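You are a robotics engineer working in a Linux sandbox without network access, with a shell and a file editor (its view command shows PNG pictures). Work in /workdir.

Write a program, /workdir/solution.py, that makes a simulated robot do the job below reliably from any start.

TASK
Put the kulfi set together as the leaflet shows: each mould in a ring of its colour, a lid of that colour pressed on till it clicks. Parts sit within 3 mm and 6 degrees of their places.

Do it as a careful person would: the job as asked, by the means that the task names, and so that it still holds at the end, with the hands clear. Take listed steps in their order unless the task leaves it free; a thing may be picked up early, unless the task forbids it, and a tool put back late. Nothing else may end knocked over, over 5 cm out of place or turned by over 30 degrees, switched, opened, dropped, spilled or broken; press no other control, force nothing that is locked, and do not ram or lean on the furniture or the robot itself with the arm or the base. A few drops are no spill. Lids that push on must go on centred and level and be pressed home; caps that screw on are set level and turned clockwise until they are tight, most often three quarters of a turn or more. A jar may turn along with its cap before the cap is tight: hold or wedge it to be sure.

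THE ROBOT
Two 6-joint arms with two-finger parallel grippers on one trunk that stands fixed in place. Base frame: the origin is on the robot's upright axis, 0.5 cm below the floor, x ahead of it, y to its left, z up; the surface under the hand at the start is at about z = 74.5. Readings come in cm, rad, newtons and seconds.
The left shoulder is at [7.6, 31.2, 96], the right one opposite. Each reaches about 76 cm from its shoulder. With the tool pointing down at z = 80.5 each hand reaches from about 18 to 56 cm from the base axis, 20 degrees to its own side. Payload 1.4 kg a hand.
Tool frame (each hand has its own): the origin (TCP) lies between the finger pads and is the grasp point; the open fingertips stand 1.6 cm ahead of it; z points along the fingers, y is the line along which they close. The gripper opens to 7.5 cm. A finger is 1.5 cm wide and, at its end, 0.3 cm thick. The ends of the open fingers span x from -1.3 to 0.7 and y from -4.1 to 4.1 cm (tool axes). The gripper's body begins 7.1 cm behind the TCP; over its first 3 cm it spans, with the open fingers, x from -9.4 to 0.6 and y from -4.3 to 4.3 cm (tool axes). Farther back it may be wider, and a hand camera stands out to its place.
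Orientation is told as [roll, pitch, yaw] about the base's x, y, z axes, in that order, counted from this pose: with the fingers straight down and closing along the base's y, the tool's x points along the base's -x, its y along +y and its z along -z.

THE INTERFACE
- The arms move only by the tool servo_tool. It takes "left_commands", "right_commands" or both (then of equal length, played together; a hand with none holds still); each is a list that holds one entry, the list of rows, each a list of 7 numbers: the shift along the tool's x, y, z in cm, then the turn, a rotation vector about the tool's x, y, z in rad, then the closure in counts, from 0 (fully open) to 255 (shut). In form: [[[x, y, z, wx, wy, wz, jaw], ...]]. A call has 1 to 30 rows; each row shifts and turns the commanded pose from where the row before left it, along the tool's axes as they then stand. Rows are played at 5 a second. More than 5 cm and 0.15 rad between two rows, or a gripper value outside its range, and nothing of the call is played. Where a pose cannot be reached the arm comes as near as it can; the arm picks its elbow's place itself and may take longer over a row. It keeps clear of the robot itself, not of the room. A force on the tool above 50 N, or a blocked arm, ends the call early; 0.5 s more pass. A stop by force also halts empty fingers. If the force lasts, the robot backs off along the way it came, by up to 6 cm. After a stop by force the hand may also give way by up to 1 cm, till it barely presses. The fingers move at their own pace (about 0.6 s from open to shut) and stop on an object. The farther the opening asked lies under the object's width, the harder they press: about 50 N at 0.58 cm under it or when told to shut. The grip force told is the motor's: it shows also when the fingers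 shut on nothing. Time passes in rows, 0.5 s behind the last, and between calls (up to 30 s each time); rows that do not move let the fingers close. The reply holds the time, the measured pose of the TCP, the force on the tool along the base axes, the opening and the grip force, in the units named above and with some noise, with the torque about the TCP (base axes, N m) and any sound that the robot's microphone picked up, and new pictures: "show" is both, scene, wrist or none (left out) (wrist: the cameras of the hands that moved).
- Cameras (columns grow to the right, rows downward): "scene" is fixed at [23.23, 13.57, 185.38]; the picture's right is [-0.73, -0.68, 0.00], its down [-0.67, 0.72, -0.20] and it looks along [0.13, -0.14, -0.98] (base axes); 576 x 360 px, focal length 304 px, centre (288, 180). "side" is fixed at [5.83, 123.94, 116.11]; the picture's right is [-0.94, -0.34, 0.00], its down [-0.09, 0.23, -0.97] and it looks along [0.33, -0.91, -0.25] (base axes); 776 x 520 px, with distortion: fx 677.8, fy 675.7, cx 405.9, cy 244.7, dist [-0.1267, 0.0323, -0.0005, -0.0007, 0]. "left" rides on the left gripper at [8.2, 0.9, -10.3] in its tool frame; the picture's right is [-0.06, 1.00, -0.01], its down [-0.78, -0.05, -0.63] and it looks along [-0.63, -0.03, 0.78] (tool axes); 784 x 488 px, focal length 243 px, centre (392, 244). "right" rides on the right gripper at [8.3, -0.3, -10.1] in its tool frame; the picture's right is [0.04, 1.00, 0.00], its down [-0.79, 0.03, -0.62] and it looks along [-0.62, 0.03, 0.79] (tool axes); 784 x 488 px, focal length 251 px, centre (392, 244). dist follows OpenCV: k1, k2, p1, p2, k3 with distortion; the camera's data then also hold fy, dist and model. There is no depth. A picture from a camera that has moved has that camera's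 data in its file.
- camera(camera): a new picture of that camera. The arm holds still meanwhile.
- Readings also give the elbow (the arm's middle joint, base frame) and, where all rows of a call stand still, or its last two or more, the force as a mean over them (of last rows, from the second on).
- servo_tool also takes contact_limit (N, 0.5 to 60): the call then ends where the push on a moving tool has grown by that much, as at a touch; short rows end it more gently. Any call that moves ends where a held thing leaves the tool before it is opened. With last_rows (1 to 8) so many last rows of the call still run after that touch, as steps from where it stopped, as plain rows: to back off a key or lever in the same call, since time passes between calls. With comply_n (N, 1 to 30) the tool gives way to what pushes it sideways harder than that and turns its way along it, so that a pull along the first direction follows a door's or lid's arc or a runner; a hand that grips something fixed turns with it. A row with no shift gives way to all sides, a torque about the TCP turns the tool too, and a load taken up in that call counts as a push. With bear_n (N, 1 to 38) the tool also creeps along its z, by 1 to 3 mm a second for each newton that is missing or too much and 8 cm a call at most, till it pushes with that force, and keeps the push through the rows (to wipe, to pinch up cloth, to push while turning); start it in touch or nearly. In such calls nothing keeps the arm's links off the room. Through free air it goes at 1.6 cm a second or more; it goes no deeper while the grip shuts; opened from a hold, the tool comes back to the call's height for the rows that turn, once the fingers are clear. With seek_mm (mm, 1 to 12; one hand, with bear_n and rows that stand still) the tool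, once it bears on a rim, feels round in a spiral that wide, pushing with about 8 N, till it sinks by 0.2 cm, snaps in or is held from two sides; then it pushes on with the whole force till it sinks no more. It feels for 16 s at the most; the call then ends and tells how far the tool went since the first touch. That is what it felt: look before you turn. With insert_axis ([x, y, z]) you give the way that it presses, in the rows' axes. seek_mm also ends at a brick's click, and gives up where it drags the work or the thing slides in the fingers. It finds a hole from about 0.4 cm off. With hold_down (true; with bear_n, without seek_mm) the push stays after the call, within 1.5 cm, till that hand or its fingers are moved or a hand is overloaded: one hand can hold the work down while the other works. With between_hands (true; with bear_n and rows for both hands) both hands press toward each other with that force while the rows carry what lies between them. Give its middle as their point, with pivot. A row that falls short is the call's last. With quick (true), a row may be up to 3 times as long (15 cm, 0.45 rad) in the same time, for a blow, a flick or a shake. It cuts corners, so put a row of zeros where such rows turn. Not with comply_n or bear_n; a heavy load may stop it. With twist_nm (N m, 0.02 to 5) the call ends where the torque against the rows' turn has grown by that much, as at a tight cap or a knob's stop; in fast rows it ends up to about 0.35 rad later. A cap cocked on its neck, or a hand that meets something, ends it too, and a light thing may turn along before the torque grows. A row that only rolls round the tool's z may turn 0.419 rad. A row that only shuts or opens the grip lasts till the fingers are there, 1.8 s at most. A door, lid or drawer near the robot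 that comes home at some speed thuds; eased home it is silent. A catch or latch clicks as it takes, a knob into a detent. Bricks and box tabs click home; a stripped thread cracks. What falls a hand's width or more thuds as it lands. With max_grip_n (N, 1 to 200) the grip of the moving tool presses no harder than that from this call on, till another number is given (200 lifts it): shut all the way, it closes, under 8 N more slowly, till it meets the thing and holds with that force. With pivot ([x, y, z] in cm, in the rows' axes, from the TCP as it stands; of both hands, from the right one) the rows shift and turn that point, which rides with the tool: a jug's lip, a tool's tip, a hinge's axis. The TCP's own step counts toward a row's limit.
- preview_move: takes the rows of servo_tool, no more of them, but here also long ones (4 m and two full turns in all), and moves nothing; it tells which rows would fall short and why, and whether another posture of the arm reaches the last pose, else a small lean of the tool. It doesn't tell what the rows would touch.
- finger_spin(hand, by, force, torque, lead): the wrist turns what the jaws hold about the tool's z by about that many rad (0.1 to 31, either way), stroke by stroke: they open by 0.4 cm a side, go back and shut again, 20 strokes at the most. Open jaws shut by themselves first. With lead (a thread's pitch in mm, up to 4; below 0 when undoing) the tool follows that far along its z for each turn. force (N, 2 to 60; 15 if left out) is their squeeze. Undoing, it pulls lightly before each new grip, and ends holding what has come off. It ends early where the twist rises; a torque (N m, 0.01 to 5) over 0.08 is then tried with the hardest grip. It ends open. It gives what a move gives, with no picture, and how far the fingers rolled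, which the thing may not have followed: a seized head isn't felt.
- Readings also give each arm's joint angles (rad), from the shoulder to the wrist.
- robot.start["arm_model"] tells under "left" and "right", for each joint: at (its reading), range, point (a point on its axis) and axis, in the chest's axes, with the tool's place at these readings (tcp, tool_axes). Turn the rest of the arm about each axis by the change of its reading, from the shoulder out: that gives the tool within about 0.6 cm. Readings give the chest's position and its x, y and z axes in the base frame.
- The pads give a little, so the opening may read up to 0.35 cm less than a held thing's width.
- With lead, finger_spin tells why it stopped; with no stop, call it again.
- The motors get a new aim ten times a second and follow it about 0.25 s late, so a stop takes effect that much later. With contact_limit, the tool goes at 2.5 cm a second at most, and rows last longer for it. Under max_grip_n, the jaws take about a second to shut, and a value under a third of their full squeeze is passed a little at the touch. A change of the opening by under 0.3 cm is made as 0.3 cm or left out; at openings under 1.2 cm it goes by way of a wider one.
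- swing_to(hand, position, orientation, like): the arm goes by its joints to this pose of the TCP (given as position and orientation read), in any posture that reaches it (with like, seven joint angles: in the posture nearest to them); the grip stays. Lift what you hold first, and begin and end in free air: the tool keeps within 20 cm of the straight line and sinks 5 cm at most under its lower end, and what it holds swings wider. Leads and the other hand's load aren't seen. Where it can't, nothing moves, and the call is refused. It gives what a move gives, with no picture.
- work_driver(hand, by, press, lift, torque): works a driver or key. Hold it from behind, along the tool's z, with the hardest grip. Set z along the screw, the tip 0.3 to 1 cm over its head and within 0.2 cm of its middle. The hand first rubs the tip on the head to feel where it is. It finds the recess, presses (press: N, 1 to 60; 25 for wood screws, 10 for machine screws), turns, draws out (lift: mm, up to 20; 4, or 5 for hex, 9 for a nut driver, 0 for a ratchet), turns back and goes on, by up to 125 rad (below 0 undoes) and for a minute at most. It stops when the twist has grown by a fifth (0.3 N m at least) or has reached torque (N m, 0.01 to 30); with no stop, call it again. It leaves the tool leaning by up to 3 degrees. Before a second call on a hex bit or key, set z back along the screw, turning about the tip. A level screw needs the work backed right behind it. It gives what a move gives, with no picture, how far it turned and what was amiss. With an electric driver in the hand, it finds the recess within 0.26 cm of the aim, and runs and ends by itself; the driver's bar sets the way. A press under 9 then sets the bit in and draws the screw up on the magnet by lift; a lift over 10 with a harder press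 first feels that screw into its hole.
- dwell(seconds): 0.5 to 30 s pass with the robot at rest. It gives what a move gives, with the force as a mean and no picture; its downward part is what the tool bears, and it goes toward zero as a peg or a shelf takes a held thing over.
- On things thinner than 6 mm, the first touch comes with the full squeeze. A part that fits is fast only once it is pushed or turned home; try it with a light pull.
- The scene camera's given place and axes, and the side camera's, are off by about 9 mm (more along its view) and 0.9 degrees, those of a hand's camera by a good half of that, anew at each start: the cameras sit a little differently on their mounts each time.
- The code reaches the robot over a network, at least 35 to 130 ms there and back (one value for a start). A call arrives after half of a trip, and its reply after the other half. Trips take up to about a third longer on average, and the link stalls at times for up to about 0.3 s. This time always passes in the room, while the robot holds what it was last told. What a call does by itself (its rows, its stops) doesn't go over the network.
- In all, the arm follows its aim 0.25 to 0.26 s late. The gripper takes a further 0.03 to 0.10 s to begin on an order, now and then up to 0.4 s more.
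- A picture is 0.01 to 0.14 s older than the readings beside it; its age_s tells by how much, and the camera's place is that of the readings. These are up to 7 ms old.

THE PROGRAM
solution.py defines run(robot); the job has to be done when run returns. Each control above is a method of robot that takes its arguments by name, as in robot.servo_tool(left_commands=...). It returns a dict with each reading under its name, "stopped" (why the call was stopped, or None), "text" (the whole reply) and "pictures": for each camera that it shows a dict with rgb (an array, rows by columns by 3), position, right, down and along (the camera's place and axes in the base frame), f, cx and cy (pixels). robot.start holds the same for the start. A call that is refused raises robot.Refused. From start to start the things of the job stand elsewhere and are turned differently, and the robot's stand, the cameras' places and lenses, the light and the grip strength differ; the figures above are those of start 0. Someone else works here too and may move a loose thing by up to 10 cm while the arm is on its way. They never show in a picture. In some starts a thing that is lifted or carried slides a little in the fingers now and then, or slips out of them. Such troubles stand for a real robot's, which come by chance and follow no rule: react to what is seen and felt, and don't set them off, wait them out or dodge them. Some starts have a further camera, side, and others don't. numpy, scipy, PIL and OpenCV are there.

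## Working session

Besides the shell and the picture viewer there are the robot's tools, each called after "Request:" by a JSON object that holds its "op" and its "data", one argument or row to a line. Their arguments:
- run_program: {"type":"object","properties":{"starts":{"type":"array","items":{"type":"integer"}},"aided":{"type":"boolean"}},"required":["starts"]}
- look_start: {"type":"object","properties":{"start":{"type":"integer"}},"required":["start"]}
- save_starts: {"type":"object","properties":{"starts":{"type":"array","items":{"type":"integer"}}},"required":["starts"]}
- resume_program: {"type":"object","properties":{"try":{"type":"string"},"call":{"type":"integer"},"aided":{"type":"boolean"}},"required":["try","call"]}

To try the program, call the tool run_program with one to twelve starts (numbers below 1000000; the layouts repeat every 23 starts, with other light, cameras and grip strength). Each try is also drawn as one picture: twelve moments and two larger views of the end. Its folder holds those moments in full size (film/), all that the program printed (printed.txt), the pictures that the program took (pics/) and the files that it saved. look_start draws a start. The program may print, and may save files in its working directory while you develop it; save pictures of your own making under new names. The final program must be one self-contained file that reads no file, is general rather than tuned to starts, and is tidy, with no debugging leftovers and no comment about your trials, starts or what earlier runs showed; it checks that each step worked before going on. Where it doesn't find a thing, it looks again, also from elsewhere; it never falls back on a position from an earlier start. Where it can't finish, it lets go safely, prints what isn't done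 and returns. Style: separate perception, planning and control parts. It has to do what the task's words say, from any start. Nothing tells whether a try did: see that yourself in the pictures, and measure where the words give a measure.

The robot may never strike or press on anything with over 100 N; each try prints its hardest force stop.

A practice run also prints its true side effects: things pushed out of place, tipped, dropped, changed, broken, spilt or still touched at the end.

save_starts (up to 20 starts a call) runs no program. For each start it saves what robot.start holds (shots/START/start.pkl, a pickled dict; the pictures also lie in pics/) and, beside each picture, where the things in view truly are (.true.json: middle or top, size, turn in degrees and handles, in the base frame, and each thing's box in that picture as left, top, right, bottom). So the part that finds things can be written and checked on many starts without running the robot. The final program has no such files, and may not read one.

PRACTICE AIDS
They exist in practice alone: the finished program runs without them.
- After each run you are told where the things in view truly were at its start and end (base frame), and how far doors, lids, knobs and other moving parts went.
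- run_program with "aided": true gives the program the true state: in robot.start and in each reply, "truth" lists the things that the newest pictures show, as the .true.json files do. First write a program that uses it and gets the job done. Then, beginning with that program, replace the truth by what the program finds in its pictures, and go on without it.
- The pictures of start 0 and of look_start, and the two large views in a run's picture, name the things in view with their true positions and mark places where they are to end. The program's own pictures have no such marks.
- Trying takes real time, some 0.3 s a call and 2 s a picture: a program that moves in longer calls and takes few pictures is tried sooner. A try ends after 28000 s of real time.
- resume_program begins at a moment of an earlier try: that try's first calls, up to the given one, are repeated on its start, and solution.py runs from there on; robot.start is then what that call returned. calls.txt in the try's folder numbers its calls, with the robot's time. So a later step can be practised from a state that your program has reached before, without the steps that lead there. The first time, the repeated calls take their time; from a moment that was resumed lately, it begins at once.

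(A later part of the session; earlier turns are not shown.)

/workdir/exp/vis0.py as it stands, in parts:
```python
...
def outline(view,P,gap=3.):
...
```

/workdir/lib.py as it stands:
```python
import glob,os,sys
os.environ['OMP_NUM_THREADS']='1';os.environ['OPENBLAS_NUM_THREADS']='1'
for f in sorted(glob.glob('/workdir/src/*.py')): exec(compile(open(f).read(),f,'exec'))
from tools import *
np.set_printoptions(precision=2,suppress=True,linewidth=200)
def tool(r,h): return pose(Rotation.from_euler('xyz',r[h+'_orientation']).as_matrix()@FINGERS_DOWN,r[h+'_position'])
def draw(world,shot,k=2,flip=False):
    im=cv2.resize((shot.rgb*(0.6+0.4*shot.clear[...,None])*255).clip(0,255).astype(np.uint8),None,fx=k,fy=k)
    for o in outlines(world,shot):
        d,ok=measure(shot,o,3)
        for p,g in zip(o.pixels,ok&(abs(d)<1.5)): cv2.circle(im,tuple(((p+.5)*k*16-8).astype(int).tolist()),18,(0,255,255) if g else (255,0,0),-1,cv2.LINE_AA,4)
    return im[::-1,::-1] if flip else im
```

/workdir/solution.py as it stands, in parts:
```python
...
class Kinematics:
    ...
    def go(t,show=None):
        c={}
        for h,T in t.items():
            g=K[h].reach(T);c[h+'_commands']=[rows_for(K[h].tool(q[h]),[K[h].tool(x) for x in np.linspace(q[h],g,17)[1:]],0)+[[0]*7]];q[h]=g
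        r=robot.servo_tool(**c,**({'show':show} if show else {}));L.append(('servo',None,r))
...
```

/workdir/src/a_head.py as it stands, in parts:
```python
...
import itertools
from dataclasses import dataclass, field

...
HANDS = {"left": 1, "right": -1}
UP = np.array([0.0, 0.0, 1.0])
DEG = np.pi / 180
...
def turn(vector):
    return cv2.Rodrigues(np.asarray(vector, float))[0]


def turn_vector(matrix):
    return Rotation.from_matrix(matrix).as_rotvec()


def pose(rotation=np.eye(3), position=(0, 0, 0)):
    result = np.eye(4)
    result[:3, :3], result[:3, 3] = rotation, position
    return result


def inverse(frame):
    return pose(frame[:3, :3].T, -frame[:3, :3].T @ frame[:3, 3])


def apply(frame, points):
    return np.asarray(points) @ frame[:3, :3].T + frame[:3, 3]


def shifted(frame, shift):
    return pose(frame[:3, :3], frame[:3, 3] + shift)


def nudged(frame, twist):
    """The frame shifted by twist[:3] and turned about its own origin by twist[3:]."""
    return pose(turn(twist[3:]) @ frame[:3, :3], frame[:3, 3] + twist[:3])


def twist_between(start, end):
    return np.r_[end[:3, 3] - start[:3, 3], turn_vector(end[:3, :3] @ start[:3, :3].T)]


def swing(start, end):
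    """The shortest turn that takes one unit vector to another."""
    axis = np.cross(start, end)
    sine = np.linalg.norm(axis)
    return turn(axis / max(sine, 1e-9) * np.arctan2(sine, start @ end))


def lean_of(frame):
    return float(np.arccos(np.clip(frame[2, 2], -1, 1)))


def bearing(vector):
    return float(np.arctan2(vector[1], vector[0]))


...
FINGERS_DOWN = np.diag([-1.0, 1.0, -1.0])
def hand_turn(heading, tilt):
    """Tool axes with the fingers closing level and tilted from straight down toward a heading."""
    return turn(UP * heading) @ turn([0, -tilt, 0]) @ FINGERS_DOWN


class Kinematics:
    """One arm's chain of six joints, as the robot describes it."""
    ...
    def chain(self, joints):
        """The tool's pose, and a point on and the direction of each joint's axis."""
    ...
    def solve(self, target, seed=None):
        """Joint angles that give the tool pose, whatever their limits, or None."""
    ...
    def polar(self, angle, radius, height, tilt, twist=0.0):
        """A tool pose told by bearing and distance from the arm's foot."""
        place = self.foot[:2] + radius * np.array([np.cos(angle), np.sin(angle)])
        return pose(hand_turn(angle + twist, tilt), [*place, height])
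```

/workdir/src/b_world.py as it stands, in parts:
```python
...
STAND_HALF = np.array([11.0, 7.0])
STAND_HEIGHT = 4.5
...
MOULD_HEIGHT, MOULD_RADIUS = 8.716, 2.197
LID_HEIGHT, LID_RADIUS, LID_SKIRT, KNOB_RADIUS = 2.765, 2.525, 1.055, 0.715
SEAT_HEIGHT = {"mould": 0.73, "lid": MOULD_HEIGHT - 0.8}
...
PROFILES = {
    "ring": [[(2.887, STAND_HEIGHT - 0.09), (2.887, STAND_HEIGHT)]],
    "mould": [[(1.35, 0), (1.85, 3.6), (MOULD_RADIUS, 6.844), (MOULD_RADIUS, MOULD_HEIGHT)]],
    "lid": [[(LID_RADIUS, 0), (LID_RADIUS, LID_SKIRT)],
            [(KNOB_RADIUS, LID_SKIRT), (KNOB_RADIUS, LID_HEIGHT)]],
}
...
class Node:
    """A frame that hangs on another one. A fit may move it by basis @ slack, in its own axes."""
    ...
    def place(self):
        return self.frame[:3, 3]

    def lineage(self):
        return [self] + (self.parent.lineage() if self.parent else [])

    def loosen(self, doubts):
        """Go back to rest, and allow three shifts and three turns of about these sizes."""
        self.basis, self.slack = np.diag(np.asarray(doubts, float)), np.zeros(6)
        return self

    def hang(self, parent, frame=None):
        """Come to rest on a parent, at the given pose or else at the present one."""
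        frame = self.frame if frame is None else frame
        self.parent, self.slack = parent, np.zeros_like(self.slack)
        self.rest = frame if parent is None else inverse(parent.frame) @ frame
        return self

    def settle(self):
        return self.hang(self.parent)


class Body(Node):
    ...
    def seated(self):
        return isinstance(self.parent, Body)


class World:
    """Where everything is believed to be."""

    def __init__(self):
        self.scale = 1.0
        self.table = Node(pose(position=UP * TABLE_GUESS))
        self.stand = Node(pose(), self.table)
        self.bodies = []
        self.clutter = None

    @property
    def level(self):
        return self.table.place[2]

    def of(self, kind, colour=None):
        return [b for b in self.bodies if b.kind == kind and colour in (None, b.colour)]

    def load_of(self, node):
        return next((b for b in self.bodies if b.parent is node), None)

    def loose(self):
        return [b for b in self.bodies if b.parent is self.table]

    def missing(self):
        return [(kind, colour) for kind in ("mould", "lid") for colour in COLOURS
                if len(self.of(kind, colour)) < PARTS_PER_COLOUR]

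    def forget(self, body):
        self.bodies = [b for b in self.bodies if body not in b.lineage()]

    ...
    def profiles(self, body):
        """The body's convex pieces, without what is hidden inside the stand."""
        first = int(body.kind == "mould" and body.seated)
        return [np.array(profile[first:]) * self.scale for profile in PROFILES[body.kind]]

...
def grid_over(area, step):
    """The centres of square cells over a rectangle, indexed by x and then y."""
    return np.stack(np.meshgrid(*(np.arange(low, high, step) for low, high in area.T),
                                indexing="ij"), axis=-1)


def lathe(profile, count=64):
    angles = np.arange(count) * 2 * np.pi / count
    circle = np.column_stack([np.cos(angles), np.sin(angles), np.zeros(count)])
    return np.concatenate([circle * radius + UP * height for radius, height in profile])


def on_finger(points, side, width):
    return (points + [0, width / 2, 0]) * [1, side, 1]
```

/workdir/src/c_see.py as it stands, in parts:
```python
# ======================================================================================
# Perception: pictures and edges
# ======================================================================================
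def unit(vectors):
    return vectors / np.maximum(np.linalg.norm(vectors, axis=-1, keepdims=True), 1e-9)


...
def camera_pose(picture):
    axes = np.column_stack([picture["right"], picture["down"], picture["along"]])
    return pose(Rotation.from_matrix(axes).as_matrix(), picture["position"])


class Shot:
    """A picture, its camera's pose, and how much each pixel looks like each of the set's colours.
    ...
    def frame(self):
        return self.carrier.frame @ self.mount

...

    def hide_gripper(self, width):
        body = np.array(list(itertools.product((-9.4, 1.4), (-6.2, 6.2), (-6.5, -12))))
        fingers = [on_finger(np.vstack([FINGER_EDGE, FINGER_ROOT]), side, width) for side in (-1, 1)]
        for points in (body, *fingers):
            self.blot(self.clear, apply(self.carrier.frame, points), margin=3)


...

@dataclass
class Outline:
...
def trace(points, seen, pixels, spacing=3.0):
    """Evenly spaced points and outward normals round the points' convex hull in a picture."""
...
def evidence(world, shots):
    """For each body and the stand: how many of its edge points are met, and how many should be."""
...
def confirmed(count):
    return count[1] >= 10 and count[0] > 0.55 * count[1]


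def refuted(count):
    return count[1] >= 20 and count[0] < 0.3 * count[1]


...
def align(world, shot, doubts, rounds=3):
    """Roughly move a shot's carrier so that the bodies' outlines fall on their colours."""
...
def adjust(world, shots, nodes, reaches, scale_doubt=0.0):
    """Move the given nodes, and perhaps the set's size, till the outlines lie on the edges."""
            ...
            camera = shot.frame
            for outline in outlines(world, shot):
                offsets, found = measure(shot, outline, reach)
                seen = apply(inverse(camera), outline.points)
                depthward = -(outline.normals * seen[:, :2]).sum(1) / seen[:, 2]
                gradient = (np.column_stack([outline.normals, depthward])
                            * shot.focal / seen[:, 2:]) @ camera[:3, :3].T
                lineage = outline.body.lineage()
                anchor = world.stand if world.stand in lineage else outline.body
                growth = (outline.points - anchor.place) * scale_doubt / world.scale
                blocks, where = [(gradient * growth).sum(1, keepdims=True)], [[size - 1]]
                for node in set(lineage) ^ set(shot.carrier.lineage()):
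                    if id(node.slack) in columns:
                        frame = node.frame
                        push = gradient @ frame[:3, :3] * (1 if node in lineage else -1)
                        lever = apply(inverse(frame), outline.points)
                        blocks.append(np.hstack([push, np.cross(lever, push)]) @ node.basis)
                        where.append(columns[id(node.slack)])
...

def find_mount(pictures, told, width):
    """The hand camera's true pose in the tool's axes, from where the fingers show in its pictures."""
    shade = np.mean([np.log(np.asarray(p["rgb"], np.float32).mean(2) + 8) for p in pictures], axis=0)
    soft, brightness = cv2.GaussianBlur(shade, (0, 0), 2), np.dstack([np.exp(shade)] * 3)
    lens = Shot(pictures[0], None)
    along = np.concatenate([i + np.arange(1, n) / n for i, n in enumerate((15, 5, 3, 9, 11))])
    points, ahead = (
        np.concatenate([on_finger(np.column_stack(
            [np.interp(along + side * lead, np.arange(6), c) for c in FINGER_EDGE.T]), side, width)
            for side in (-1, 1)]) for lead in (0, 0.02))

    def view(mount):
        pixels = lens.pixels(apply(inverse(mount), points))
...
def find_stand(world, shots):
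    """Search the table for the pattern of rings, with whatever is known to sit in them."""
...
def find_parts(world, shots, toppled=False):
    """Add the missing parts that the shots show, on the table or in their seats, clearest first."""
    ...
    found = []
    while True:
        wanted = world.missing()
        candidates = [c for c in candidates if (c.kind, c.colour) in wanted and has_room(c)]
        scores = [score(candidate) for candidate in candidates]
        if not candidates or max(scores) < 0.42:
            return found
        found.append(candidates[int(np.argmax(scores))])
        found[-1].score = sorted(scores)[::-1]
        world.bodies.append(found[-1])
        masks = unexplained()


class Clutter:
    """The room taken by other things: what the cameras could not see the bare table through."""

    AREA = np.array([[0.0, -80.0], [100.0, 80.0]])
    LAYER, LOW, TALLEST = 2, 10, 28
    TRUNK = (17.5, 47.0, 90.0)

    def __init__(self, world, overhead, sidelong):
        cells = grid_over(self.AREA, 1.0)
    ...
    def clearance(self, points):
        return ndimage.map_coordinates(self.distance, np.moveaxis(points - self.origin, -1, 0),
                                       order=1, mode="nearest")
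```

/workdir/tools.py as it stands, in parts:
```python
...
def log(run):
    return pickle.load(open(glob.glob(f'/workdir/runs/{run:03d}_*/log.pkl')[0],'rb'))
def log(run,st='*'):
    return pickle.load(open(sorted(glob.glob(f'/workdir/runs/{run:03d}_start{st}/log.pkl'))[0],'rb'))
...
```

View /workdir/v/a.png

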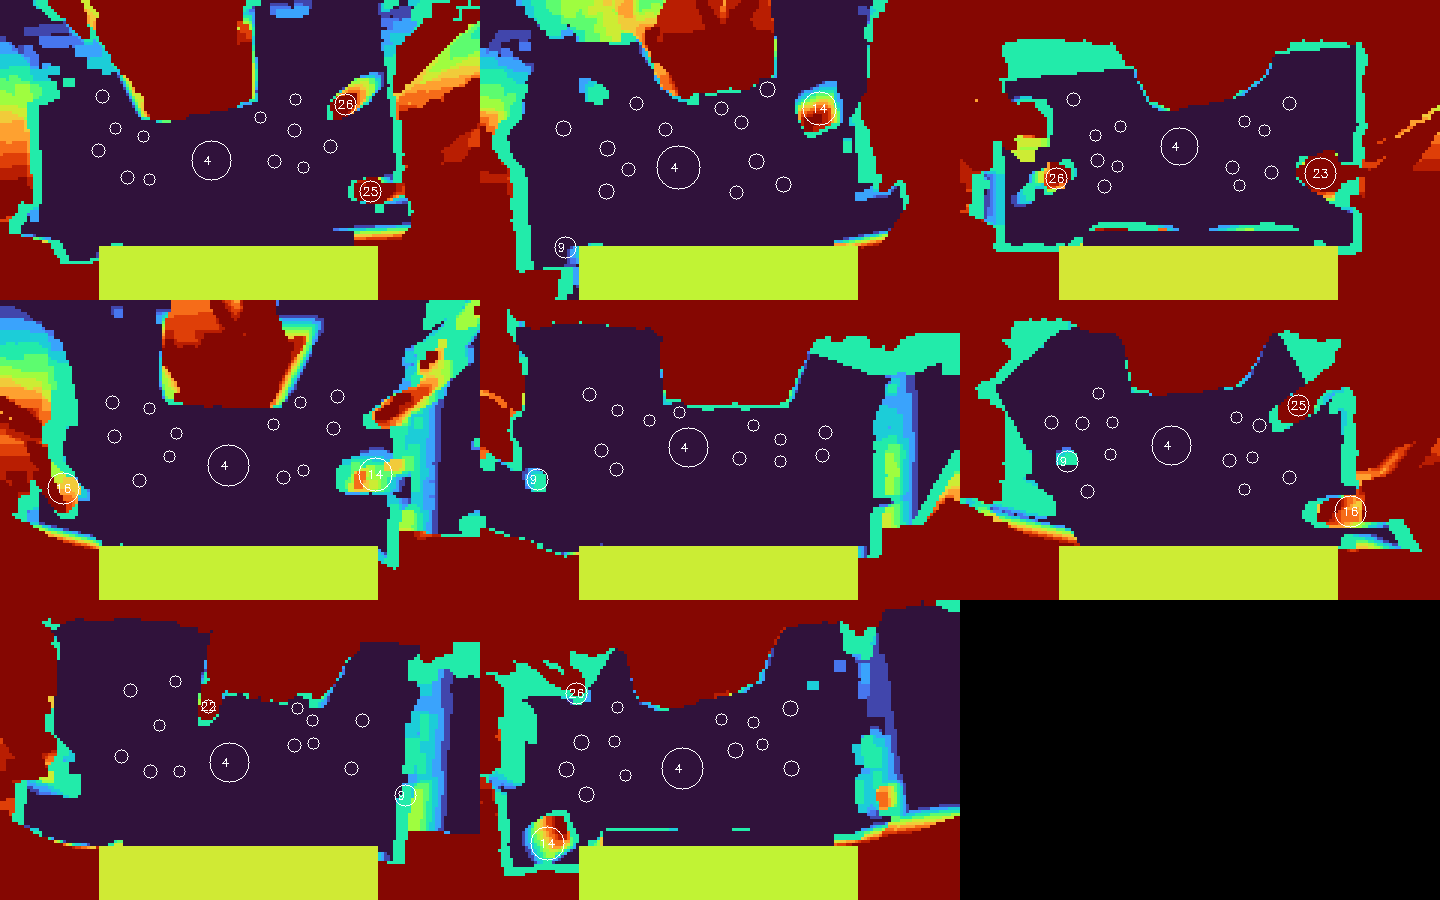

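```bash
cd /workdir && cat > src/d_plan.py <<'E'


# ======================================================================================
# Planning
# ======================================================================================

@dataclass(frozen=True)
class Handling:
    """How a kind of part is taken and set down."""
    tip_height: float    # where on its axis the fingertips end
    width: float         # its width there
    room: float          # extra opening to take it
    release: float       # extra opening to let it go
    force: float         # squeeze in N
    hover: float         # how far over the grip, or the seat, the hand looks first


HANDLING = {
    "mould": Handling(tip_height=5.9, width=2 * MOULD_RADIUS, room=2.0, release=1.4, force=20, hover=7),
    "lid": Handling(tip_height=1.5, width=2 * KNOB_RADIUS, room=2.2, release=2.4, force=40, hover=6),
}
FINGERTIP = np.array([-0.1, 0.0, 1.55])
TILTS = np.array([8, 14, 20, 26, 32, 37, 42, 46, 50, 56, 62]) * DEG
TWISTS = np.array([0, 12, -12, 25, -25, 40, -40, 55, -55, 72, -72, 90, -90]) * DEG
RELAY_COST, HIGHEST_COST = 3.0, 80.0

# Poses high over the table: bearing outward, distance from the arm's foot, height, tilt, twist.
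PARKED = (75, 21, 108, 24)
LOOKOUTS = [(45, 30, 107, 22, -50), (0, 40, 107, 25, 10), (-10, 24, 107, 28, 0), (-26, 34, 107, 23, 35)]

# The hand as balls (x, y, z, radius) in tool axes; a finger's y counts outward from its pad.
FINGER_BALLS = np.array(
    [(x, 0.15, 1.3, 0.25) for x in (0.3, -0.5)] + [(x, 0.3, -0.4, 0.35) for x in (0.2, -1, -2)]
    + [(x, 0.55, -2.2, 0.6) for x in (0.1, -1.7, -3.3)] + [(x, 1, -4.3, 1) for x in (-0.4, -2.4, -4.3)]
    + [(x, 1.2, -6.6, 1.3) for x in (0, -2.8, -5.6, -8.3)])
PALM_BALLS = np.array(
    [(x, y, -8.8, 1.8) for x in (-1.1, -4.4, -7.7) for y in (-2.8, 0, 2.8)]
    + [(-4.4, 0, z, 4) for z in (-13, -17, -21, -25)] + [(-10, 0, -16.6, 4)]
    + [(x, 0, -12.5, 1.2) for x in (2, 5)])


def high_pose(arm, spec):
    angle, radius, height, tilt, twist = spec
    return arm.chain.polar(arm.side * angle * DEG, radius, height, tilt * DEG, arm.side * twist * DEG)


def grip_pose(world, kind, foot, heading, tilt):
    """The tool's pose that holds an upright part with its foot at this place."""
    rotation = hand_turn(heading, tilt)
    height = HANDLING[kind].tip_height * world.scale + 0.4 * np.sin(tilt)
    return pose(rotation, foot + UP * height - rotation @ FINGERTIP)


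def carrying_pose(held, goal, rotation):
    """The tool's pose, turned about like this, that brings the held part onto the goal."""
    rotation = swing(rotation @ held[:3, 2], goal[:3, 2]) @ rotation
    return pose(rotation, goal[:3, 3] - rotation @ held[:3, 3])


class Room:
    """Rates how near an arm, its hand and its load come to everything else."""

    def __init__(self, world, arm, width, spare=(), load=None):
        self.world, self.arm = world, arm
        self.solids = [(inverse(body.frame), profile[:, 0].max(), profile[0, 1], profile[-1, 1])
                       for body in world.bodies
                       if body.kind != "ring" and body not in spare and world.table in body.lineage()
                       for profile in world.profiles(body)]
        balls = [PALM_BALLS, [[*apply(arm.mount, [0, 0, -1.2]), 2.2]]]
        balls += [np.column_stack([on_finger(FINGER_BALLS[:, :3], side, width), FINGER_BALLS[:, 3]])
                  for side in (-1, 1)]
        if load:
            rims = apply(load.rest, lathe(world.profiles(load)[0], 8))
            balls.append(np.column_stack([rims, np.full(len(rims), 0.2)]))
        self.balls = np.vstack(balls)
        self.to_stand, self.level = inverse(world.stand.frame), world.level

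    def gaps(self, points):
        """Each point's distance from the table, the stand and the parts."""
        def outside(*excess):
            return np.linalg.norm(np.maximum(excess, 0), axis=0) + np.minimum(np.max(excess, axis=0), 0)

        box = abs(apply(self.to_stand, points)) - np.array([*STAND_HALF, STAND_HEIGHT]) * self.world.scale
        gaps = np.minimum(points[..., 2] - self.level, outside(*np.moveaxis(box, -1, 0)))
        for to_solid, radius, low, high in self.solids:
            x, y, z = np.moveaxis(apply(to_solid, points), -1, 0)
            gaps = np.minimum(gaps, outside(np.hypot(x, y) - radius, low - z, z - high))
        return gaps

    def cost(self, postures, margin):
        """Zero where all of these joint postures keep the margin, and more the less they do."""
        centres = []
        for joints in postures:
            links = self.arm.chain.chain(joints)[1]
            centres.append(np.vstack([apply(self.arm.true_pose(joints), self.balls[:, :3]),
                                      np.linspace(links[2], links[3], 6)]))
        centres, radii = np.array(centres), np.r_[self.balls[:, 3], [3.5] * 6]
        tight = max(0.0, 1 - (self.gaps(centres) - radii).min() / margin)
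        crowded = np.maximum(0, margin + 1.5 - (self.world.clutter.clearance(centres) - radii).min(0))
        return 30 * tight ** 3 + 4 * tight + 0.3 * crowded.max() ** 2 + 0.05 * (crowded ** 2).sum()


@dataclass
class Stance:
    """How an arm holds its hand over one place."""
    arm: object
    tilt: float
    heading: float
    cost: float

    @property
    def rotation(self):
        return hand_turn(self.heading, self.tilt)


def stances(world, arms, kind, foot, spare, tilts=TILTS):
    """For each arm and tilt, the best way to take or set down an upright part at this place."""
    handling, best = HANDLING[kind], {}
    in_stand = any(body.parent is world.stand or body.seated for body in spare)
    width = handling.width * world.scale + (handling.release if in_stand else handling.room)
    for arm in arms:
        room, outward = Room(world, arm, width, spare), bearing(foot - arm.chain.foot)
        for tilt, twist in itertools.product(tilts, TWISTS):
            cost = 0.4 * ((tilt - 20 * DEG) / (14 * DEG)) ** 2 + 0.5 * (twist / (45 * DEG)) ** 2
            if (arm, tilt) in best and best[arm, tilt].cost <= cost:
                continue
            grip = grip_pose(world, kind, foot, outward + twist, tilt)
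            low = arm.reach(grip)
            high = None if low is None else arm.reach(shifted(grip, UP * handling.hover), low)
            if high is not None:
                cost += 8 * max(0.0, 0.8 - min(low[2], high[2])) ** 2
                cost += room.cost(np.linspace(low, high, 3), margin=1.4)
                if (arm, tilt) not in best or cost < best[arm, tilt].cost:
                    best[arm, tilt] = Stance(arm, tilt, outward + twist, cost)
    return best


@dataclass
class Transfer:
    """One pick and place; the goal is a seat or else a spot on the table."""
    cost: float = np.inf
    take: Stance = None
    put: Stance = None
    part: Body = None
    spot: np.ndarray = None


def cheapest(options):
    return min(options, key=lambda option: option.cost, default=Transfer())


def link(takes, puts, part=None, spot=None, extra=0.0):
    return cheapest(Transfer(takes[key].cost + puts[key].cost + extra, takes[key], puts[key], part, spot)
                    for key in takes if key in puts)


def free_spots(world, arms, part, count=3):
    """Roomy places on the table that both arms reach with ease."""
    cells = grid_over(np.array([[28.0, -24.0], [52.0, 26.0]]), 2.0).reshape(-1, 2)
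    spots = np.column_stack([cells, np.full(len(cells), world.level)])
    room = Room(world, arms[0], 0, [part])
    room.level = -np.inf
    space = np.minimum(room.gaps(spots + UP), world.clutter.clearance(spots + UP))
    distances = np.array([np.linalg.norm(cells - arm.chain.foot[:2], axis=1) for arm in arms])
    merit = np.minimum(space, 8) - 0.2 * abs(distances - 43).max(0) - 99 * (space < 4.5)
    chosen = []
    while len(chosen) < count and merit.max() > -50:
        chosen.append(spots[merit.argmax()])
        merit[np.linalg.norm(spots - chosen[-1], axis=1) < 7] = -99
    return chosen


def plan_transfer(world, arms, kind, seat):
    """The best move toward filling a seat: straight there, or first to where a better grip is had."""
    puts = stances(world, arms, kind, (seat.frame @ world.seat(kind))[:3, 3], [seat])
    parts = [p for p in world.of(kind, seat.colour) if p.parent is world.table and p.upright]
    takes = {part: stances(world, arms, kind, part.place, [part]) for part in parts}
    options = [link(takes[part], puts, part) for part in parts]
    if cheapest(options).cost > RELAY_COST + cheapest(puts.values()).cost:
        for part in parts:
            for spot in free_spots(world, arms, part):
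                between = stances(world, arms, kind, spot, [part])
                options.append(link(takes[part], between, part, spot, RELAY_COST + link(between, puts).cost))
    best = cheapest(options)
    return best if best.cost < HIGHEST_COST else None


def plan_route(world, arm, goal):
    """Joint postures that lead to the goal posture, over or around whatever is in the way."""
    def raised(joints, height):
        tool = arm.chain.tool(joints)
        for rise, tilt in itertools.product(np.arange(height - tool[2, 3], 1, -4), (0, 12, 24)):
            lifted = arm.chain.reach(nudged(tool, np.r_[UP * rise, -tilt * DEG * tool[:3, 1]]), joints)
            if lifted is not None:
                return lifted
        return joints

    def drawn_in(joints, height):
        angle = bearing(arm.chain.tool(joints)[:3, 3] - arm.chain.foot)
        return arm.chain.reach(arm.chain.polar(angle, 26, height, 28 * DEG))

    def filled(corners):
        postures = [corners[0]]
        for start, end in zip(corners, corners[1:]):
            way = twist_between(arm.chain.tool(start), arm.chain.tool(end))
            count = max(np.linalg.norm(way[:3]) / 2.2, np.linalg.norm(way[3:]) / 0.08,
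                        abs(end - start).max() / 0.1)
            postures += list(np.linspace(start, end, int(np.ceil(count)) + 1)[1:])
        return postures

    if world.clutter is None:
        return filled([arm.joints, goal])
    room = Room(world, arm, max(arm.width, arm.opening), load=world.load_of(arm.tool))
    routes = [(0.0, [])]
    for rise in (14, 19, 24, 30, 36):
        height = world.level + rise
        ends = raised(arm.joints, height), raised(goal, height)
        inner = drawn_in(arm.joints, height), drawn_in(goal, height)
        routes += [(0.01 * rise, ends), (0.3 + 0.01 * rise, [ends[0], *inner, ends[1]])]
        routes += [(0.2 + 0.01 * rise, [ends[0], corner, ends[1]]) for corner in inner]
    best, least = None, np.inf
    for effort, corners in sorted(routes, key=lambda route: route[0]):
        if effort < least and all(corner is not None for corner in corners):
            postures = filled([arm.joints, *corners, goal])
            cost = effort + room.cost(postures, 1.5) + room.cost(postures[2:-2] or postures, 3.5)
            if cost < least:
                best, least = postures, cost
    return best


def open_steps(world):
    """What is left to do, in the leaflet's order: moulds from left to right, then their lids."""
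    rings = world.of("ring")
    moulds = [world.load_of(ring) for ring in rings]
    steps = [("mould", ring) for ring, mould in zip(rings, moulds) if mould is None]
    for mould in filter(None, moulds):
        lid = world.load_of(mould)
        if lid is None or not lid.clicked:
            steps.append(("lid", mould))
    return steps
E
cat > src/e_control.py <<'E'


# ======================================================================================
# Control
# ======================================================================================

class Setback(Exception):
    """A step did not work out; the job looks again and goes on from what it then sees."""


class Arm:
    """One arm with its hand camera. Poses are true ones; the arm corrects for its readings' errors."""

    FULL_OPENING = 7.5
    JOINT_DOUBTS = np.array([1, 1.5, 1.5, 2, 2, 2]) * DEG

    def __init__(self, robot, hand):
        self.robot, self.hand, self.side = robot, hand, HANDS[hand]
        self.chain = Kinematics(robot.start, hand)
        self.model = Node(pose())
        self.model.slack = np.zeros(18)
        self.tool = Node(pose(), self.model)
        self.opening = self.FULL_OPENING
        self.note(robot.start)
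        self.aim = self.read
        self.mount = inverse(self.read) @ camera_pose(robot.start["pictures"][hand])

    def note(self, reply):
        told = Rotation.from_euler("xyz", reply[f"{self.hand}_orientation"]).as_matrix()
        self.read = pose(told @ FINGERS_DOWN, reply[f"{self.hand}_position"])
        self.joints = np.array(reply[f"{self.hand}_joint angles"])[Kinematics.JOINTS]
        self.width = reply[f"{self.hand}_gripper_width"]
        self.model.rest, self.model.basis = self.read, self.error_basis(self.joints)[1]

    def error_basis(self, joints):
        """How offsets of the joints, the foot and the hand, and sag, would move the tool."""
        tool, jacobian = self.chain.jacobian(joints)
        sag = jacobian[:, 1:4] * jacobian[2, 1:4] * DEG / 30
        moves = np.hstack([jacobian * self.JOINT_DOUBTS, sag, 0.5 * np.eye(6, 3)])
        return tool, np.hstack([np.kron(np.eye(2), tool[:3, :3].T) @ moves,
                                np.diag([0.5] * 3 + [1.5 * DEG] * 3)])

    def true_pose(self, joints):
        tool, basis = self.error_basis(joints)
        twist = basis @ self.model.slack
        return tool @ pose(turn(twist[3:]), twist[:3])

    def reach(self, target, seed=None):
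        """The joint readings at which the tool truly has this pose, or None."""
        joints = self.chain.solve(target, seed)
        if joints is None:
            return None
        return self.chain.reach(target @ inverse(self.true_pose(joints)) @ self.chain.tool(joints), joints)

    def send(self, aims, still=0, **options):
        """Lead the commanded pose through these poses, then hold it for some rows."""
        jaw = float(np.clip(255 * (1 - self.opening / self.FULL_OPENING), 0, 255))
        rows = []
        for aim in aims:
            way = twist_between(self.aim, aim)
            count = 1 + int(max(np.linalg.norm(way[:3]) / 3.5, np.linalg.norm(way[3:]) / 0.12))
            for _ in range(count):
                step = inverse(self.aim) @ nudged(self.aim, way / count)
                rows.append([*step[:3, 3].tolist(), *turn_vector(step[:3, :3]).tolist(), jaw])
                self.aim = nudged(self.aim, way / count)
        rows += [[0, 0, 0, 0, 0, 0, jaw]] * still
        for first in range(0, len(rows), 30):
            commands = {f"{self.hand}_commands": [rows[first:first + 30]]}
            reply = self.robot.servo_tool(**commands, **options)
            self.note(reply)
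            if reply["stopped"]:
                self.aim = self.read
                raise Setback(f"the {self.hand} arm stopped: {reply['stopped']}")
        return reply

    def follow(self, postures):
        self.send([self.chain.tool(joints) for joints in postures[1:]], still=1)

    def shift(self, way, step=1.0):
        count = 1 + int(np.linalg.norm(way) / step)
        self.send([shifted(self.aim, way * (i + 1) / count) for i in range(count)])

    def correct(self, goal):
        """Make up for most of what the tool's pose lacks, in free air."""
        error = twist_between(self.tool.frame, goal)
        self.send([nudged(self.aim, error * share) for share in (0.5, 1)])

    def glide(self, goal, tolerance, step=0.35):
        """Sink onto the goal in small steps, steering by the readings, so that friction can't hold
        the tool off it. Returns how far above the goal the tool came to rest."""
        lowest, pushed = np.inf, 0.0
        for _ in range(40):
            error = goal[:3, 3] - self.tool.place
            aside, height = np.linalg.norm(error[:2]), -error[2]
            if height < lowest - 0.06:
                lowest, pushed = height, 0.0
            leaning = pushed > 1.0 and (self.read - self.aim)[2, 3] > 1.2
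            if leaning or -0.3 < height < 0.08 and aside < tolerance:
                break
            sink = np.clip(height, -step, max(step, 0.3 * height))
            if aside > 2 * tolerance + 0.3 * height:
                sink = min(sink, 0.0)
            elif height >= 0.08:
                sink = max(sink, 0.15)
            pushed += sink
            self.send([shifted(self.aim, np.r_[0.75 * error[:2], -sink])])
        return height

    def set_fingers(self, opening, **options):
        self.opening = min(opening, self.FULL_OPENING)
        self.send([], still=4 if opening else 7, **options)

    def press(self, force):
        """Push straight down with the held part, ease off again, and tell whether it clicked."""
        down = -self.tool.frame[2, :3]
        reply = self.send([], still=8, bear_n=force, insert_axis=down.tolist())
        pressed = self.tool.place[2]
        for _ in range(20):
            if self.tool.place[2] > pressed + 0.12:
                break
            self.shift(0.6 * UP)
        self.aim = shifted(self.read, 0.8 * UP)
        return any(sound in str(reply.get("heard")) for sound in ("snap", "click"))

    def shoot(self, lasting=False):
        """A picture from the hand. A lasting one keeps its pose when the arm moves on."""
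        carrier = self.tool
        if lasting:
            model = Node(self.read)
            model.basis, model.slack = self.model.basis, self.model.slack
            carrier = Node(pose(), model)
        shot = Shot(self.robot.camera(camera=self.hand)["pictures"][self.hand], carrier, self.mount)
        shot.hide_gripper(self.width)
        return shot
E
cat > src/f_job.py <<'E'


# ======================================================================================
# The job
# ======================================================================================

class Job:
    TRIES_PER_SEAT = 7

    def __init__(self, robot):
        self.robot, self.world = robot, World()
        self.arms = [Arm(robot, hand) for hand in HANDS]
        self.working = None

    # ----- moving about -----

    def travel(self, arm, goal):
        joints = arm.reach(goal)
        if joints is None:
            raise Setback(f"the {arm.hand} hand can't reach its goal")
        arm.follow(plan_route(self.world, arm, joints))

    def rise_to(self, arm, spec):
        arm.follow(plan_route(self.world, arm, arm.chain.reach(high_pose(arm, spec))))

    def use(self, arm):
        """Give one arm, or none, the table to itself."""
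        if self.working not in (None, arm):
            self.rise_to(self.working, PARKED)
        self.working = arm

    def holds(self, arm, part):
        return abs(arm.width + 0.1 - HANDLING[part.kind].width * self.world.scale) < 0.5

    # ----- looking -----

    def overhead(self):
        picture = self.robot.camera(camera="scene")["pictures"]["scene"]
        return Shot(picture, Node(camera_pose(picture) if self.eye is None else self.eye))

    def survey(self):
        """Find the set and the clutter, and calibrate the cameras and the arms on the set."""
        self.eye, sidelong = None, []
        for arm in self.arms:
            arm.shift(UP * max(0.0, 101 - arm.read[2, 3]), step=2)
            outward = arm.side * bearing(arm.read[:3, 3] - arm.chain.foot) / DEG
            self.rise_to(arm, (outward, *PARKED[1:]))
            self.rise_to(arm, PARKED)
        overhead = self.overhead()
        for arm in self.arms:
            self.use(arm)
            shots = []
            for spec in LOOKOUTS:
                self.rise_to(arm, spec)
                shots.append(arm.shoot(lasting=True))
            arm.mount = find_mount(shots, arm.width)
            for shot in shots:
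                shot.mount = arm.mount
                shot.hide_gripper(arm.width)
            sidelong += shots
        if not calibrate(self.world, overhead, sidelong):
            raise Setback("the stand is not to be seen")
        self.eye = overhead.frame
        self.world.clutter = Clutter(self.world, overhead, sidelong)

    def look_again(self, thorough=False):
        """Bring the world up to date, from more and more places while something is missing."""
        first = self.working or self.arms[0]
        rounds = [[(first, LOOKOUTS[2])]]
        rounds += [[(arm, spec) for spec in LOOKOUTS]
                   for arm in sorted(self.arms, key=lambda arm: arm is not first)]
        shots = []
        for lookouts in rounds:
            for arm, spec in lookouts:
                self.use(arm)
                self.rise_to(arm, spec)
                shots.append(arm.shoot(lasting=True))
            if refresh(self.world, self.overhead(), shots, toppled=len(shots) > 1) and not thorough:
                return

    def watch(self, arm, target):
        """Take a picture from the hand and make sure of the target and of what the hand holds."""
        counts = track(self.world, arm.shoot(), target)
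        load = self.world.load_of(arm.tool)
        if load and not self.holds(arm, load):
            raise Setback(f"the {load} has left the fingers")
        if load and not confirmed(counts[load]):
            raise Setback(f"the {load} can't be made out in the fingers")
        if target is not None and not confirmed(counts[self.world.root(target)]):
            raise Setback(f"the {target} is not where it was")

    # ----- handling -----

    def approach(self, arm, target, goal, heights, tolerance):
        """Come down over a goal that is worked out anew after a picture at each of these heights."""
        self.travel(arm, shifted(goal(), UP * (heights[0] + 0.5)))
        for height in heights[1:]:
            self.watch(arm, target)
            if height == heights[1]:
                arm.correct(shifted(goal(), UP * (heights[0] - 1.5)))
            if arm.glide(shifted(goal(), UP * height), tolerance + 0.04 * height, step=0.6) > 0.5:
                raise Setback(f"something is in the way over the {target or 'table'}")
        self.watch(arm, target)

    def pick(self, part, stance):
        arm, world, handling = stance.arm, self.world, HANDLING[part.kind]

        def goal():
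            return grip_pose(world, part.kind, part.place, stance.heading, stance.tilt)

        self.use(arm)
        arm.opening = handling.width * world.scale + handling.room
        top = (PROFILES[part.kind][-1][-1][1] - handling.tip_height) * world.scale
        self.approach(arm, part, goal, (handling.hover, top + 1.0), 0.15)
        if arm.glide(goal(), 0.15) > 0.45:
            raise Setback(f"the fingers did not get round the {part}")
        arm.set_fingers(0, max_grip_n=handling.force)
        if not self.holds(arm, part):
            arm.set_fingers(handling.width * world.scale + handling.room)
            raise Setback(f"the fingers missed the {part}")
        part.hang(arm.tool, held_pose(arm.tool.frame, part.frame))
        self.tilt = stance.tilt

    def put(self, part, stance, seat, spot):
        """Set the held part on its seat, or else on a spot of the table, and let go."""
        arm, world, handling = stance.arm, self.world, HANDLING[part.kind]

        def rest():
            return pose(position=spot if seat is None else (seat.frame @ world.seat(part.kind))[:3, 3])

        def goal():
            return carrying_pose(part.rest, rest(), stance.rotation)

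        depth = 0 if seat is None else (PROFILES[seat.kind][0][-1][1] - SEAT_HEIGHT[part.kind]) * world.scale
        self.approach(arm, seat, goal, (max(handling.hover, depth + 4.5), depth + 1.2), 0.1)
        if arm.glide(shifted(goal(), 0.1 * UP), 0.12, step=0.3) > 0.4:
            raise Setback(f"the {part} did not go down into its place")
        if seat is not None and part.kind == "lid":
            part.clicked = any(arm.press(force) for force in (16, 26, 36))
        if seat is None:
            part.hang(world.table, pose(position=[*part.place[:2], world.level]))
        else:
            part.hang(seat, seat.frame @ world.seat(part.kind))
        self.let_go(arm, part)
        self.watch(arm, part)

    def let_go(self, arm, part):
        handling = HANDLING[part.kind]
        arm.set_fingers(handling.width * self.world.scale + handling.release)
        arm.shift(UP * (handling.hover + 1))

    def fill(self, kind, seat):
        """Make one move toward a filled seat."""
        world = self.world
        held = self.working and world.load_of(self.working.tool)
        if held:
            foot = (seat.frame @ world.seat(kind))[:3, 3]
            stance = cheapest(stances(world, [self.working], kind, foot, [seat], [self.tilt]).values())
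            if (held.kind, held.colour) == (kind, seat.colour) and stance.cost < 4 * RELAY_COST:
                return self.put(held, stance, seat, None)
            return self.put_aside(held)
        transfer = plan_transfer(world, self.arms, kind, seat)
        if transfer is None:
            raise Setback(f"no {seat.colour} {kind} can be brought to its place")
        self.pick(transfer.part, transfer.take)
        self.working.shift(UP * HANDLING[kind].hover)
        self.put(transfer.part, transfer.put, seat if transfer.spot is None else None, transfer.spot)

    def put_aside(self, part):
        options = [Transfer(stance.cost, put=stance, spot=spot)
                   for spot in free_spots(self.world, [self.working], part)
                   for stance in stances(self.world, [self.working], part.kind, spot, [], [self.tilt]).values()]
        if not options:
            raise Setback(f"there is no room to put the {part} down")
        self.put(part, cheapest(options).put, None, cheapest(options).spot)

    def recover(self):
        arm = self.working
        if arm:
            load = self.world.load_of(arm.tool)
            if load and not self.holds(arm, load):
                self.world.forget(load)
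            if arm.tool.place[2] < self.world.level + 16:
                arm.shift(5 * UP)
        self.look_again()

    def run(self):
        self.survey()
        tries = {}
        while True:
            steps = [step for step in open_steps(self.world) if tries.get(step, 0) < self.TRIES_PER_SEAT]
            if not steps or sum(tries.values()) > 30:
                break
            tries[steps[0]] = tries.get(steps[0], 0) + 1
            try:
                self.fill(*steps[0])
            except Setback as setback:
                print(f"Looking again, as {setback}.")
                self.recover()
        self.use(None)
        for kind, seat in open_steps(self.world):
            print(f"Not done: a {seat} lacks its {kind}.")


def run(robot):
    Job(robot).run()
E
python - <<'E'
p='/workdir/src/c_see.py';s=open(p).read()
s=s.replace('''def find_mount(pictures, told, width):''','''def find_mount(shots, width):''')
s=s.replace('''np.log(np.asarray(p["rgb"], np.float32).mean(2) + 8) for p in pictures''','''np.log(shot.rgb.mean(2) + 0.03) for shot in shots''')
s=s.replace("np.dstack([np.exp(shade)] * 3)\n    lens = Shot(pictures[0], None)","np.dstack([np.exp(shade)] * 3)\n    lens, told = shots[0], shots[0].mount")
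s=s.replace('''    def hide_gripper(self, width):
''','''    def hide_gripper(self, width):
        self.clear[3:-3, 3:-3] = 1
''')
s=s.replace("        found[-1].score = sorted(scores)[::-1]\n","")
s=s.replace('''class Clutter:''','''def calibrate(world, overhead, sidelong):
    """Find the set, and with it its size, the table's height and the errors of arms and cameras."""
    if not find_stand(world, [overhead]):
        return False
    shots = [overhead, *sidelong]
    nodes = [overhead.carrier.loosen([0.6, 0.6, 1.2] + [0.6 * DEG] * 3),
             world.table.loosen([0, 0, 1, 0, 0, 0]), world.stand.loosen([3, 3, 0, 0, 0, 0.3])]
    adjust(world, [overhead], nodes, (3, 2, 2), scale_doubt=0.05)
    for shot in sidelong:
        nodes += shot.carrier.loosen([0.08] * 3 + [0.25 * DEG] * 3).lineage()
        align(world, shot, [0.7] * 3 + [3 * DEG] * 3, rounds=5)
    adjust(world, shots, nodes, (6, 5, 4, 3, 2), scale_doubt=0.05)
    nodes += [part.loosen([2, 2, 0, 0, 0, 0]) for part in find_parts(world, shots)]
    adjust(world, shots, nodes, (5, 4, 3, 2, 2), scale_doubt=0.05)
    for node in (world.table, world.stand, *world.bodies):
        node.settle()
    return True


CAMERA_DOUBTS = [0.3] * 3 + [0.7 * DEG] * 3


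def refresh(world, overhead, sidelong, toppled):
    """Find again what has been moved or lost. Tells whether everything is accounted for."""
    shots = [overhead, *sidelong]

    def fit():
        things = [world.stand.loosen([1, 1, 0, 0, 0, 0.1])]
        things += [part.loosen_on_table(1.0) for part in world.loose()]
        adjust(world, shots, things + [shot.carrier.loosen(CAMERA_DOUBTS) for shot in sidelong],
               (6, 5, 4, 3, 2, 2))
        for node in things:
            node.settle()
        return evidence(world, shots)

    counts = fit()
    if not confirmed(counts[world.stand]):
        find_stand(world, shots)
        counts = fit()
    for part in world.loose():
        if counts[part][1] >= 10 and not confirmed(counts[part]):
            world.forget(part)
    find_parts(world, shots)
    if toppled and world.missing():
        find_parts(world, shots, toppled=True)
    return confirmed(fit()[world.stand]) and not world.missing()


def held_pose(tool, part):
    """Where a part lies once the pads have centred it, with its y along the tool's."""
    local = inverse(tool) @ part
    axis = unit(local[:3, 2] * [1, 0, 1])
    return tool @ pose(np.column_stack([np.cross([0, 1, 0], axis), [0, 1, 0], axis]),
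                       local[:3, 3] * [1, 0, 1])


def track(world, shot, target):
    """Correct the hand's pose, the target's and that of the held part by one picture from the hand."""
    load = world.load_of(shot.carrier)
    for spread in (0.3, 1.0):
        nodes = [shot.carrier.loosen(CAMERA_DOUBTS), world.stand.loosen([0.3, 0.3, 0, 0, 0, DEG])]
        for body in world.bodies:
            if body is load:
                nodes.append(body.loosen_in_hand())
            elif body.seated:
                nodes.append(body.loosen([0.03, 0.03, 0.05, 0.6 * DEG, 0.6 * DEG, 0]))
            elif body.parent is world.table:
                nodes.append(body.loosen_on_table(0.4 if body is target else 0.2))
        align(world, shot, [spread] * 3 + [0.7 * DEG] * 3)
        adjust(world, [shot], nodes, (round(24 * spread), 7, 5, 4, 3, 2, 2))
        counts = evidence(world, [shot])
        if all(confirmed(counts[world.root(body)]) for body in (target, load) if body):
            break
    for body in (target, load):
        if body and confirmed(counts[world.root(body)]):
            world.root(body).settle()
    return counts


class Clutter:''')
open(p,'w').write(s)
p='/workdir/src/b_world.py';s=open(p).read()
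s=s.replace('''        return isinstance(self.parent, Body)
''','''        return isinstance(self.parent, Body)

    @property
    def upright(self):
        return lean_of(self.frame) < 15 * DEG

    def loosen_on_table(self, doubt):
        """Let it slide and turn on the table, however it lies there."""
        self.loosen([doubt, doubt, 0, 0, 0, doubt / 5])
        self.basis = np.kron(np.eye(2), self.rest[:3, :3].T) @ self.basis
        return self

    def loosen_in_hand(self):
        """Let it slide along the pads, and swing about the place where they hold it."""
        self.loosen([0.4, 0.06, 0.4, 0.7 * DEG, 5 * DEG, 0])
        grip = UP * (PROFILES[self.kind][-1][-1][1] - 0.8)
        self.basis[:3, 3:] = np.cross(grip, self.basis[3:, 3:].T).T
        return self
''')
s=s.replace('''    def loose(self):''','''    def root(self, body):
        """The stand for whatever sits in it, else the body itself."""
        return self.stand if self.stand in body.lineage() else body

    def loose(self):''')
open(p,'w').write(s)
p='/workdir/src/c_see.py';s=open(p).read()
s=s.replace('''                anchor = world.stand if world.stand in lineage else outline.body
                growth = (outline.points - anchor.place)''','''                growth = (outline.points - world.root(outline.body).place)''')
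open(p,'w').write(s)
p='/workdir/src/a_head.py';s=open(p).read()
s=s.replace("dataclass, field","dataclass");open(p,'w').write(s)
E
cat > dev.py <<'E'


# ---------------- development wrapper ----------------
import pickle, time, traceback
np.set_printoptions(precision=2, suppress=True, linewidth=220)
_T=[];_S=[];_N=[0];_last={};_job=[None]
def _p(*a): _T.append('%4d '%_N[0]+' '.join(str(x) for x in a))
class _Robot:
    def __init__(s,r): s.r=r;s.start=r.start;s.Refused=r.Refused
    def __getattr__(s,n):
        def f(**k):
            r=getattr(s.r,n)(**k);_N[0]+=1;_last.update(r)
            if n=='servo_tool':
                h='left' if 'left_commands' in k else 'right';a=[a for a in _job[0].arms if a.hand==h][0]
                _p('      mv',h[0],len(k[h+'_commands'][0]),np.array(r[h+'_position']),'lag',np.array(r[h+'_position'])-a.aim[:3,3],'F',r[h+'_wrist_force'],'w',r[h+'_gripper_width'],r[h+'_gripper_force'],'t',r['t'],r['stopped'] or '',r.get('heard') or '',{x:y for x,y in k.items() if x in('bear_n','seek_mm')} or '')
                if r['stopped'] or r.get('heard'): _p('  !!',r['stopped'],r.get('heard'))
            return r
        return f
def _wrap(owner,name,after=None,before=None):
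    g=owner if isinstance(owner,dict) else None;f=g[name] if g else getattr(owner,name)
    def w(*a,**k):
        if before: before(*a,**k)
        t=time.process_time();r=f(*a,**k)
        if after: after(r,time.process_time()-t,*a,**k)
        return r
    if g: g[name]=w
    else: setattr(owner,name,w)
def _st(s): return '%s t%.0f h%.0f c%.1f'%(s.arm.hand,s.tilt/DEG,s.heading/DEG,s.cost)
def _snap(world,shots,extra):
    c,world.clutter=world.clutter,None
    _S.append((_N[0],pickle.dumps((world,[(s.carrier,s.mount,s.focal,s.n,getattr(s,'w',None)) for s in shots],extra,_last.get('truth')))));world.clutter=c
def _tr(r,t,world,shot,target,*a):
    load=world.load_of(shot.carrier);tw=lambda n:n.basis@n.slack/([1]*3+[DEG]*3)
    o=['   track cam',tw(shot.carrier)]
    if target: o+=['tgt',target.place,r[target],r[world.root(target)]]
    if target and target.seated: o+=['lean',tw(target)[2:5]]
    if load: o+=['load',load.rest[:3,3],round(np.arctan2(-load.rest[0,2],-load.rest[2,2])/DEG,1),r[load]]
    if load and _last.get('truth'):
        c=[t for t in _last['truth'] if t['name'].endswith(load.kind)]
        if c: t=min(c,key=lambda t:np.linalg.norm(t['centre']-apply(load.frame,[0,0,t['size'][2]/2])));o+=['tilt',round(lean_of(load.frame)/DEG,1),t['tilt']]
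    o+=['REFUTED %s %s'%(b,c) for b,c in r.items() if refuted(c) and b is not world.stand and b.kind!='ring']
    _p(*o)
def _world(r,t,world,*a,**k):
    _p('WORLD',r,'%.1fs s %.4f z %.2f stand'%(t,world.scale,world.level),world.stand.place[:2],round(bearing(world.stand.frame[:,0])/DEG,1),' '.join('%s%s%s%s'%(b.colour[0],b.kind[0],b.place[:2].round(1),'' if b.upright else 'TOPPLED') for b in world.loose()),world.missing())
_G=globals()
_wrap(Shot,'__init__',before=lambda s,*a:setattr(s,'n',_N[0]))
_wrap(Shot,'hide_gripper',before=lambda s,w:setattr(s,'w',w))
_wrap(_G,'track',_tr,lambda world,shot,target,*a:_snap(world,[shot],target))
_wrap(_G,'calibrate',_world,lambda world,o,s:_snap(world,[o,*s],'calibrate'))
_wrap(_G,'refresh',_world,lambda world,o,s,**k:_snap(world,[o,*s],'refresh'))
_wrap(_G,'plan_transfer',lambda r,t,*a:_p('PLAN %.1fs'%t,*( [r.part,r.part.place[:2],_st(r.take),'->',_st(r.put),r.spot] if r else [None])))
_wrap(Arm,'glide',lambda r,t,a,goal,*x,**k:_p('    glide',twist_between(a.tool.frame,goal)/([1]*3+[DEG]*3)))
_wrap(Arm,'press',lambda r,t,a,f:_p('    press',f,r))
_wrap(Setback,'__init__',before=lambda s,m:_p('SETBACK',m))
def run(robot):
    t=time.process_time()
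    try:
        _job[0]=Job(_Robot(robot));_job[0].run()
    except BaseException:
        _p(traceback.format_exc());print(traceback.format_exc()[-600:])
    print('calls',_N[0],'cpu %.0f'%(time.process_time()-t))
    open('trace.txt','w').write('\n'.join(_T)+'\n');c=_job[0].world.clutter
    pickle.dump((_S,c and c.heights,{k:v for k,v in robot.start.items() if k!='pictures'}),open('snaps.pkl','wb'))
E
cat > build.sh <<'E'
#!/bin/sh
cd /workdir; cat src/*.py > solution.py; [ "$1" = final ] || cat dev.py >> solution.py; python -c "import ast;ast.parse(open('solution.py').read())" && wc -l solution.py
E
chmod +x build.sh; ./build.sh
```

```text
1539 solution.py
```

Request:
{"op": "run_program", "data": {
  "starts": [0],
  "aided": true
}}

```text
start 0: the program ran to its end; ended at 1 s after 1 calls; force stops 0; side effects: none; picture: runs/009_start0/film.png
truly, at the start (base frame, cm): kulfi stand middle [50.8, 5.4, 76.6], turned -86.0 degrees; kulfi mould middle [63.3, -14.9, 78.7], turned 100.0 degrees; kulfi mould middle [64.4, 31.8, 78.7], turned 120.0 degrees; kulfi mould middle [51.2, -21.7, 78.7], turned 114.0 degrees; kulfi mould middle [58.9, -21.0, 78.7], turned 69.0 degrees; kulfi mould middle [62.3, 23.8, 78.7], turned 85.0 degrees; kulfi mould middle [44.6, 25.0, 78.7], turned 123.0 degrees; mould lid middle [43.7, -29.5, 75.8], turned 100.0 degrees; mould lid middle [44.1, 46.7, 75.8], turned 37.0 degrees; mould lid middle [60.5, -27.4, 75.8], turned 92.0 degrees; mould lid middle [58.6, 40.1, 75.8], turned 72.0 degrees; mould lid middle [50.5, -13.3, 75.8], turned 58.0 degrees; mould lid middle [54.1, 27.9, 75.8], turned 119.0 degrees; canister middle [34.2, -46.9, 82.7], turned -122.0 degrees; dark green bottle middle [67.1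, -47.6, 87.1], turned -164.0 degrees
truly, at the end (base frame, cm): kulfi stand middle [50.8, 5.4, 76.6], turned -86.0 degrees; kulfi mould middle [63.3, -14.9, 78.7], turned 100.0 degrees; kulfi mould middle [64.4, 31.8, 78.7], turned 120.0 degrees; kulfi mould middle [51.2, -21.7, 78.7], turned 114.0 degrees; kulfi mould middle [58.9, -21.0, 78.7], turned 69.0 degrees; kulfi mould middle [62.3, 23.8, 78.7], turned 85.0 degrees; kulfi mould middle [44.6, 25.0, 78.7], turned 123.0 degrees; mould lid middle [43.7, -29.5, 75.8], turned 100.0 degrees; mould lid middle [44.1, 46.7, 75.8], turned 37.0 degrees; mould lid middle [60.5, -27.4, 75.8], turned 92.0 degrees; mould lid middle [58.6, 40.1, 75.8], turned 72.0 degrees; mould lid middle [50.5, -13.3, 75.8], turned 58.0 degrees; mould lid middle [54.1, 27.9, 75.8], turned 119.0 degrees; canister middle [34.2, -46.9, 82.7], turned -122.0 degrees; dark green bottle middle [67.1, -47.6, 87.1], turned -164.0 degrees
solution.py", line 1458, in run
    self.survey()
    ~~~~~~~~~~~^^
  File "solution.py", line 1317, in survey
    self.rise_to(arm, (outward, *PARKED[1:]))
    ~~~~~~~~~~~~^^^^^^^^^^^^^^^^^^^^^^^^^^^^^
  File "solution.py", line 1294, in rise_to
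    arm.follow(plan_route(self.world, arm, arm.chain.reach(high_pose(arm, spec))))
                                                           ~~~~~~~~~^^^^^^^^^^^
  File "solution.py", line 939, in high_pose
    angle, radius, height, tilt, twist = spec
    ^^^^^^^^^^^^^^^^^^^^^^^^^^^^^^^^^^
ValueError: not enough values to unpack (expected 5, got 4)

calls 1 cpu 0
```

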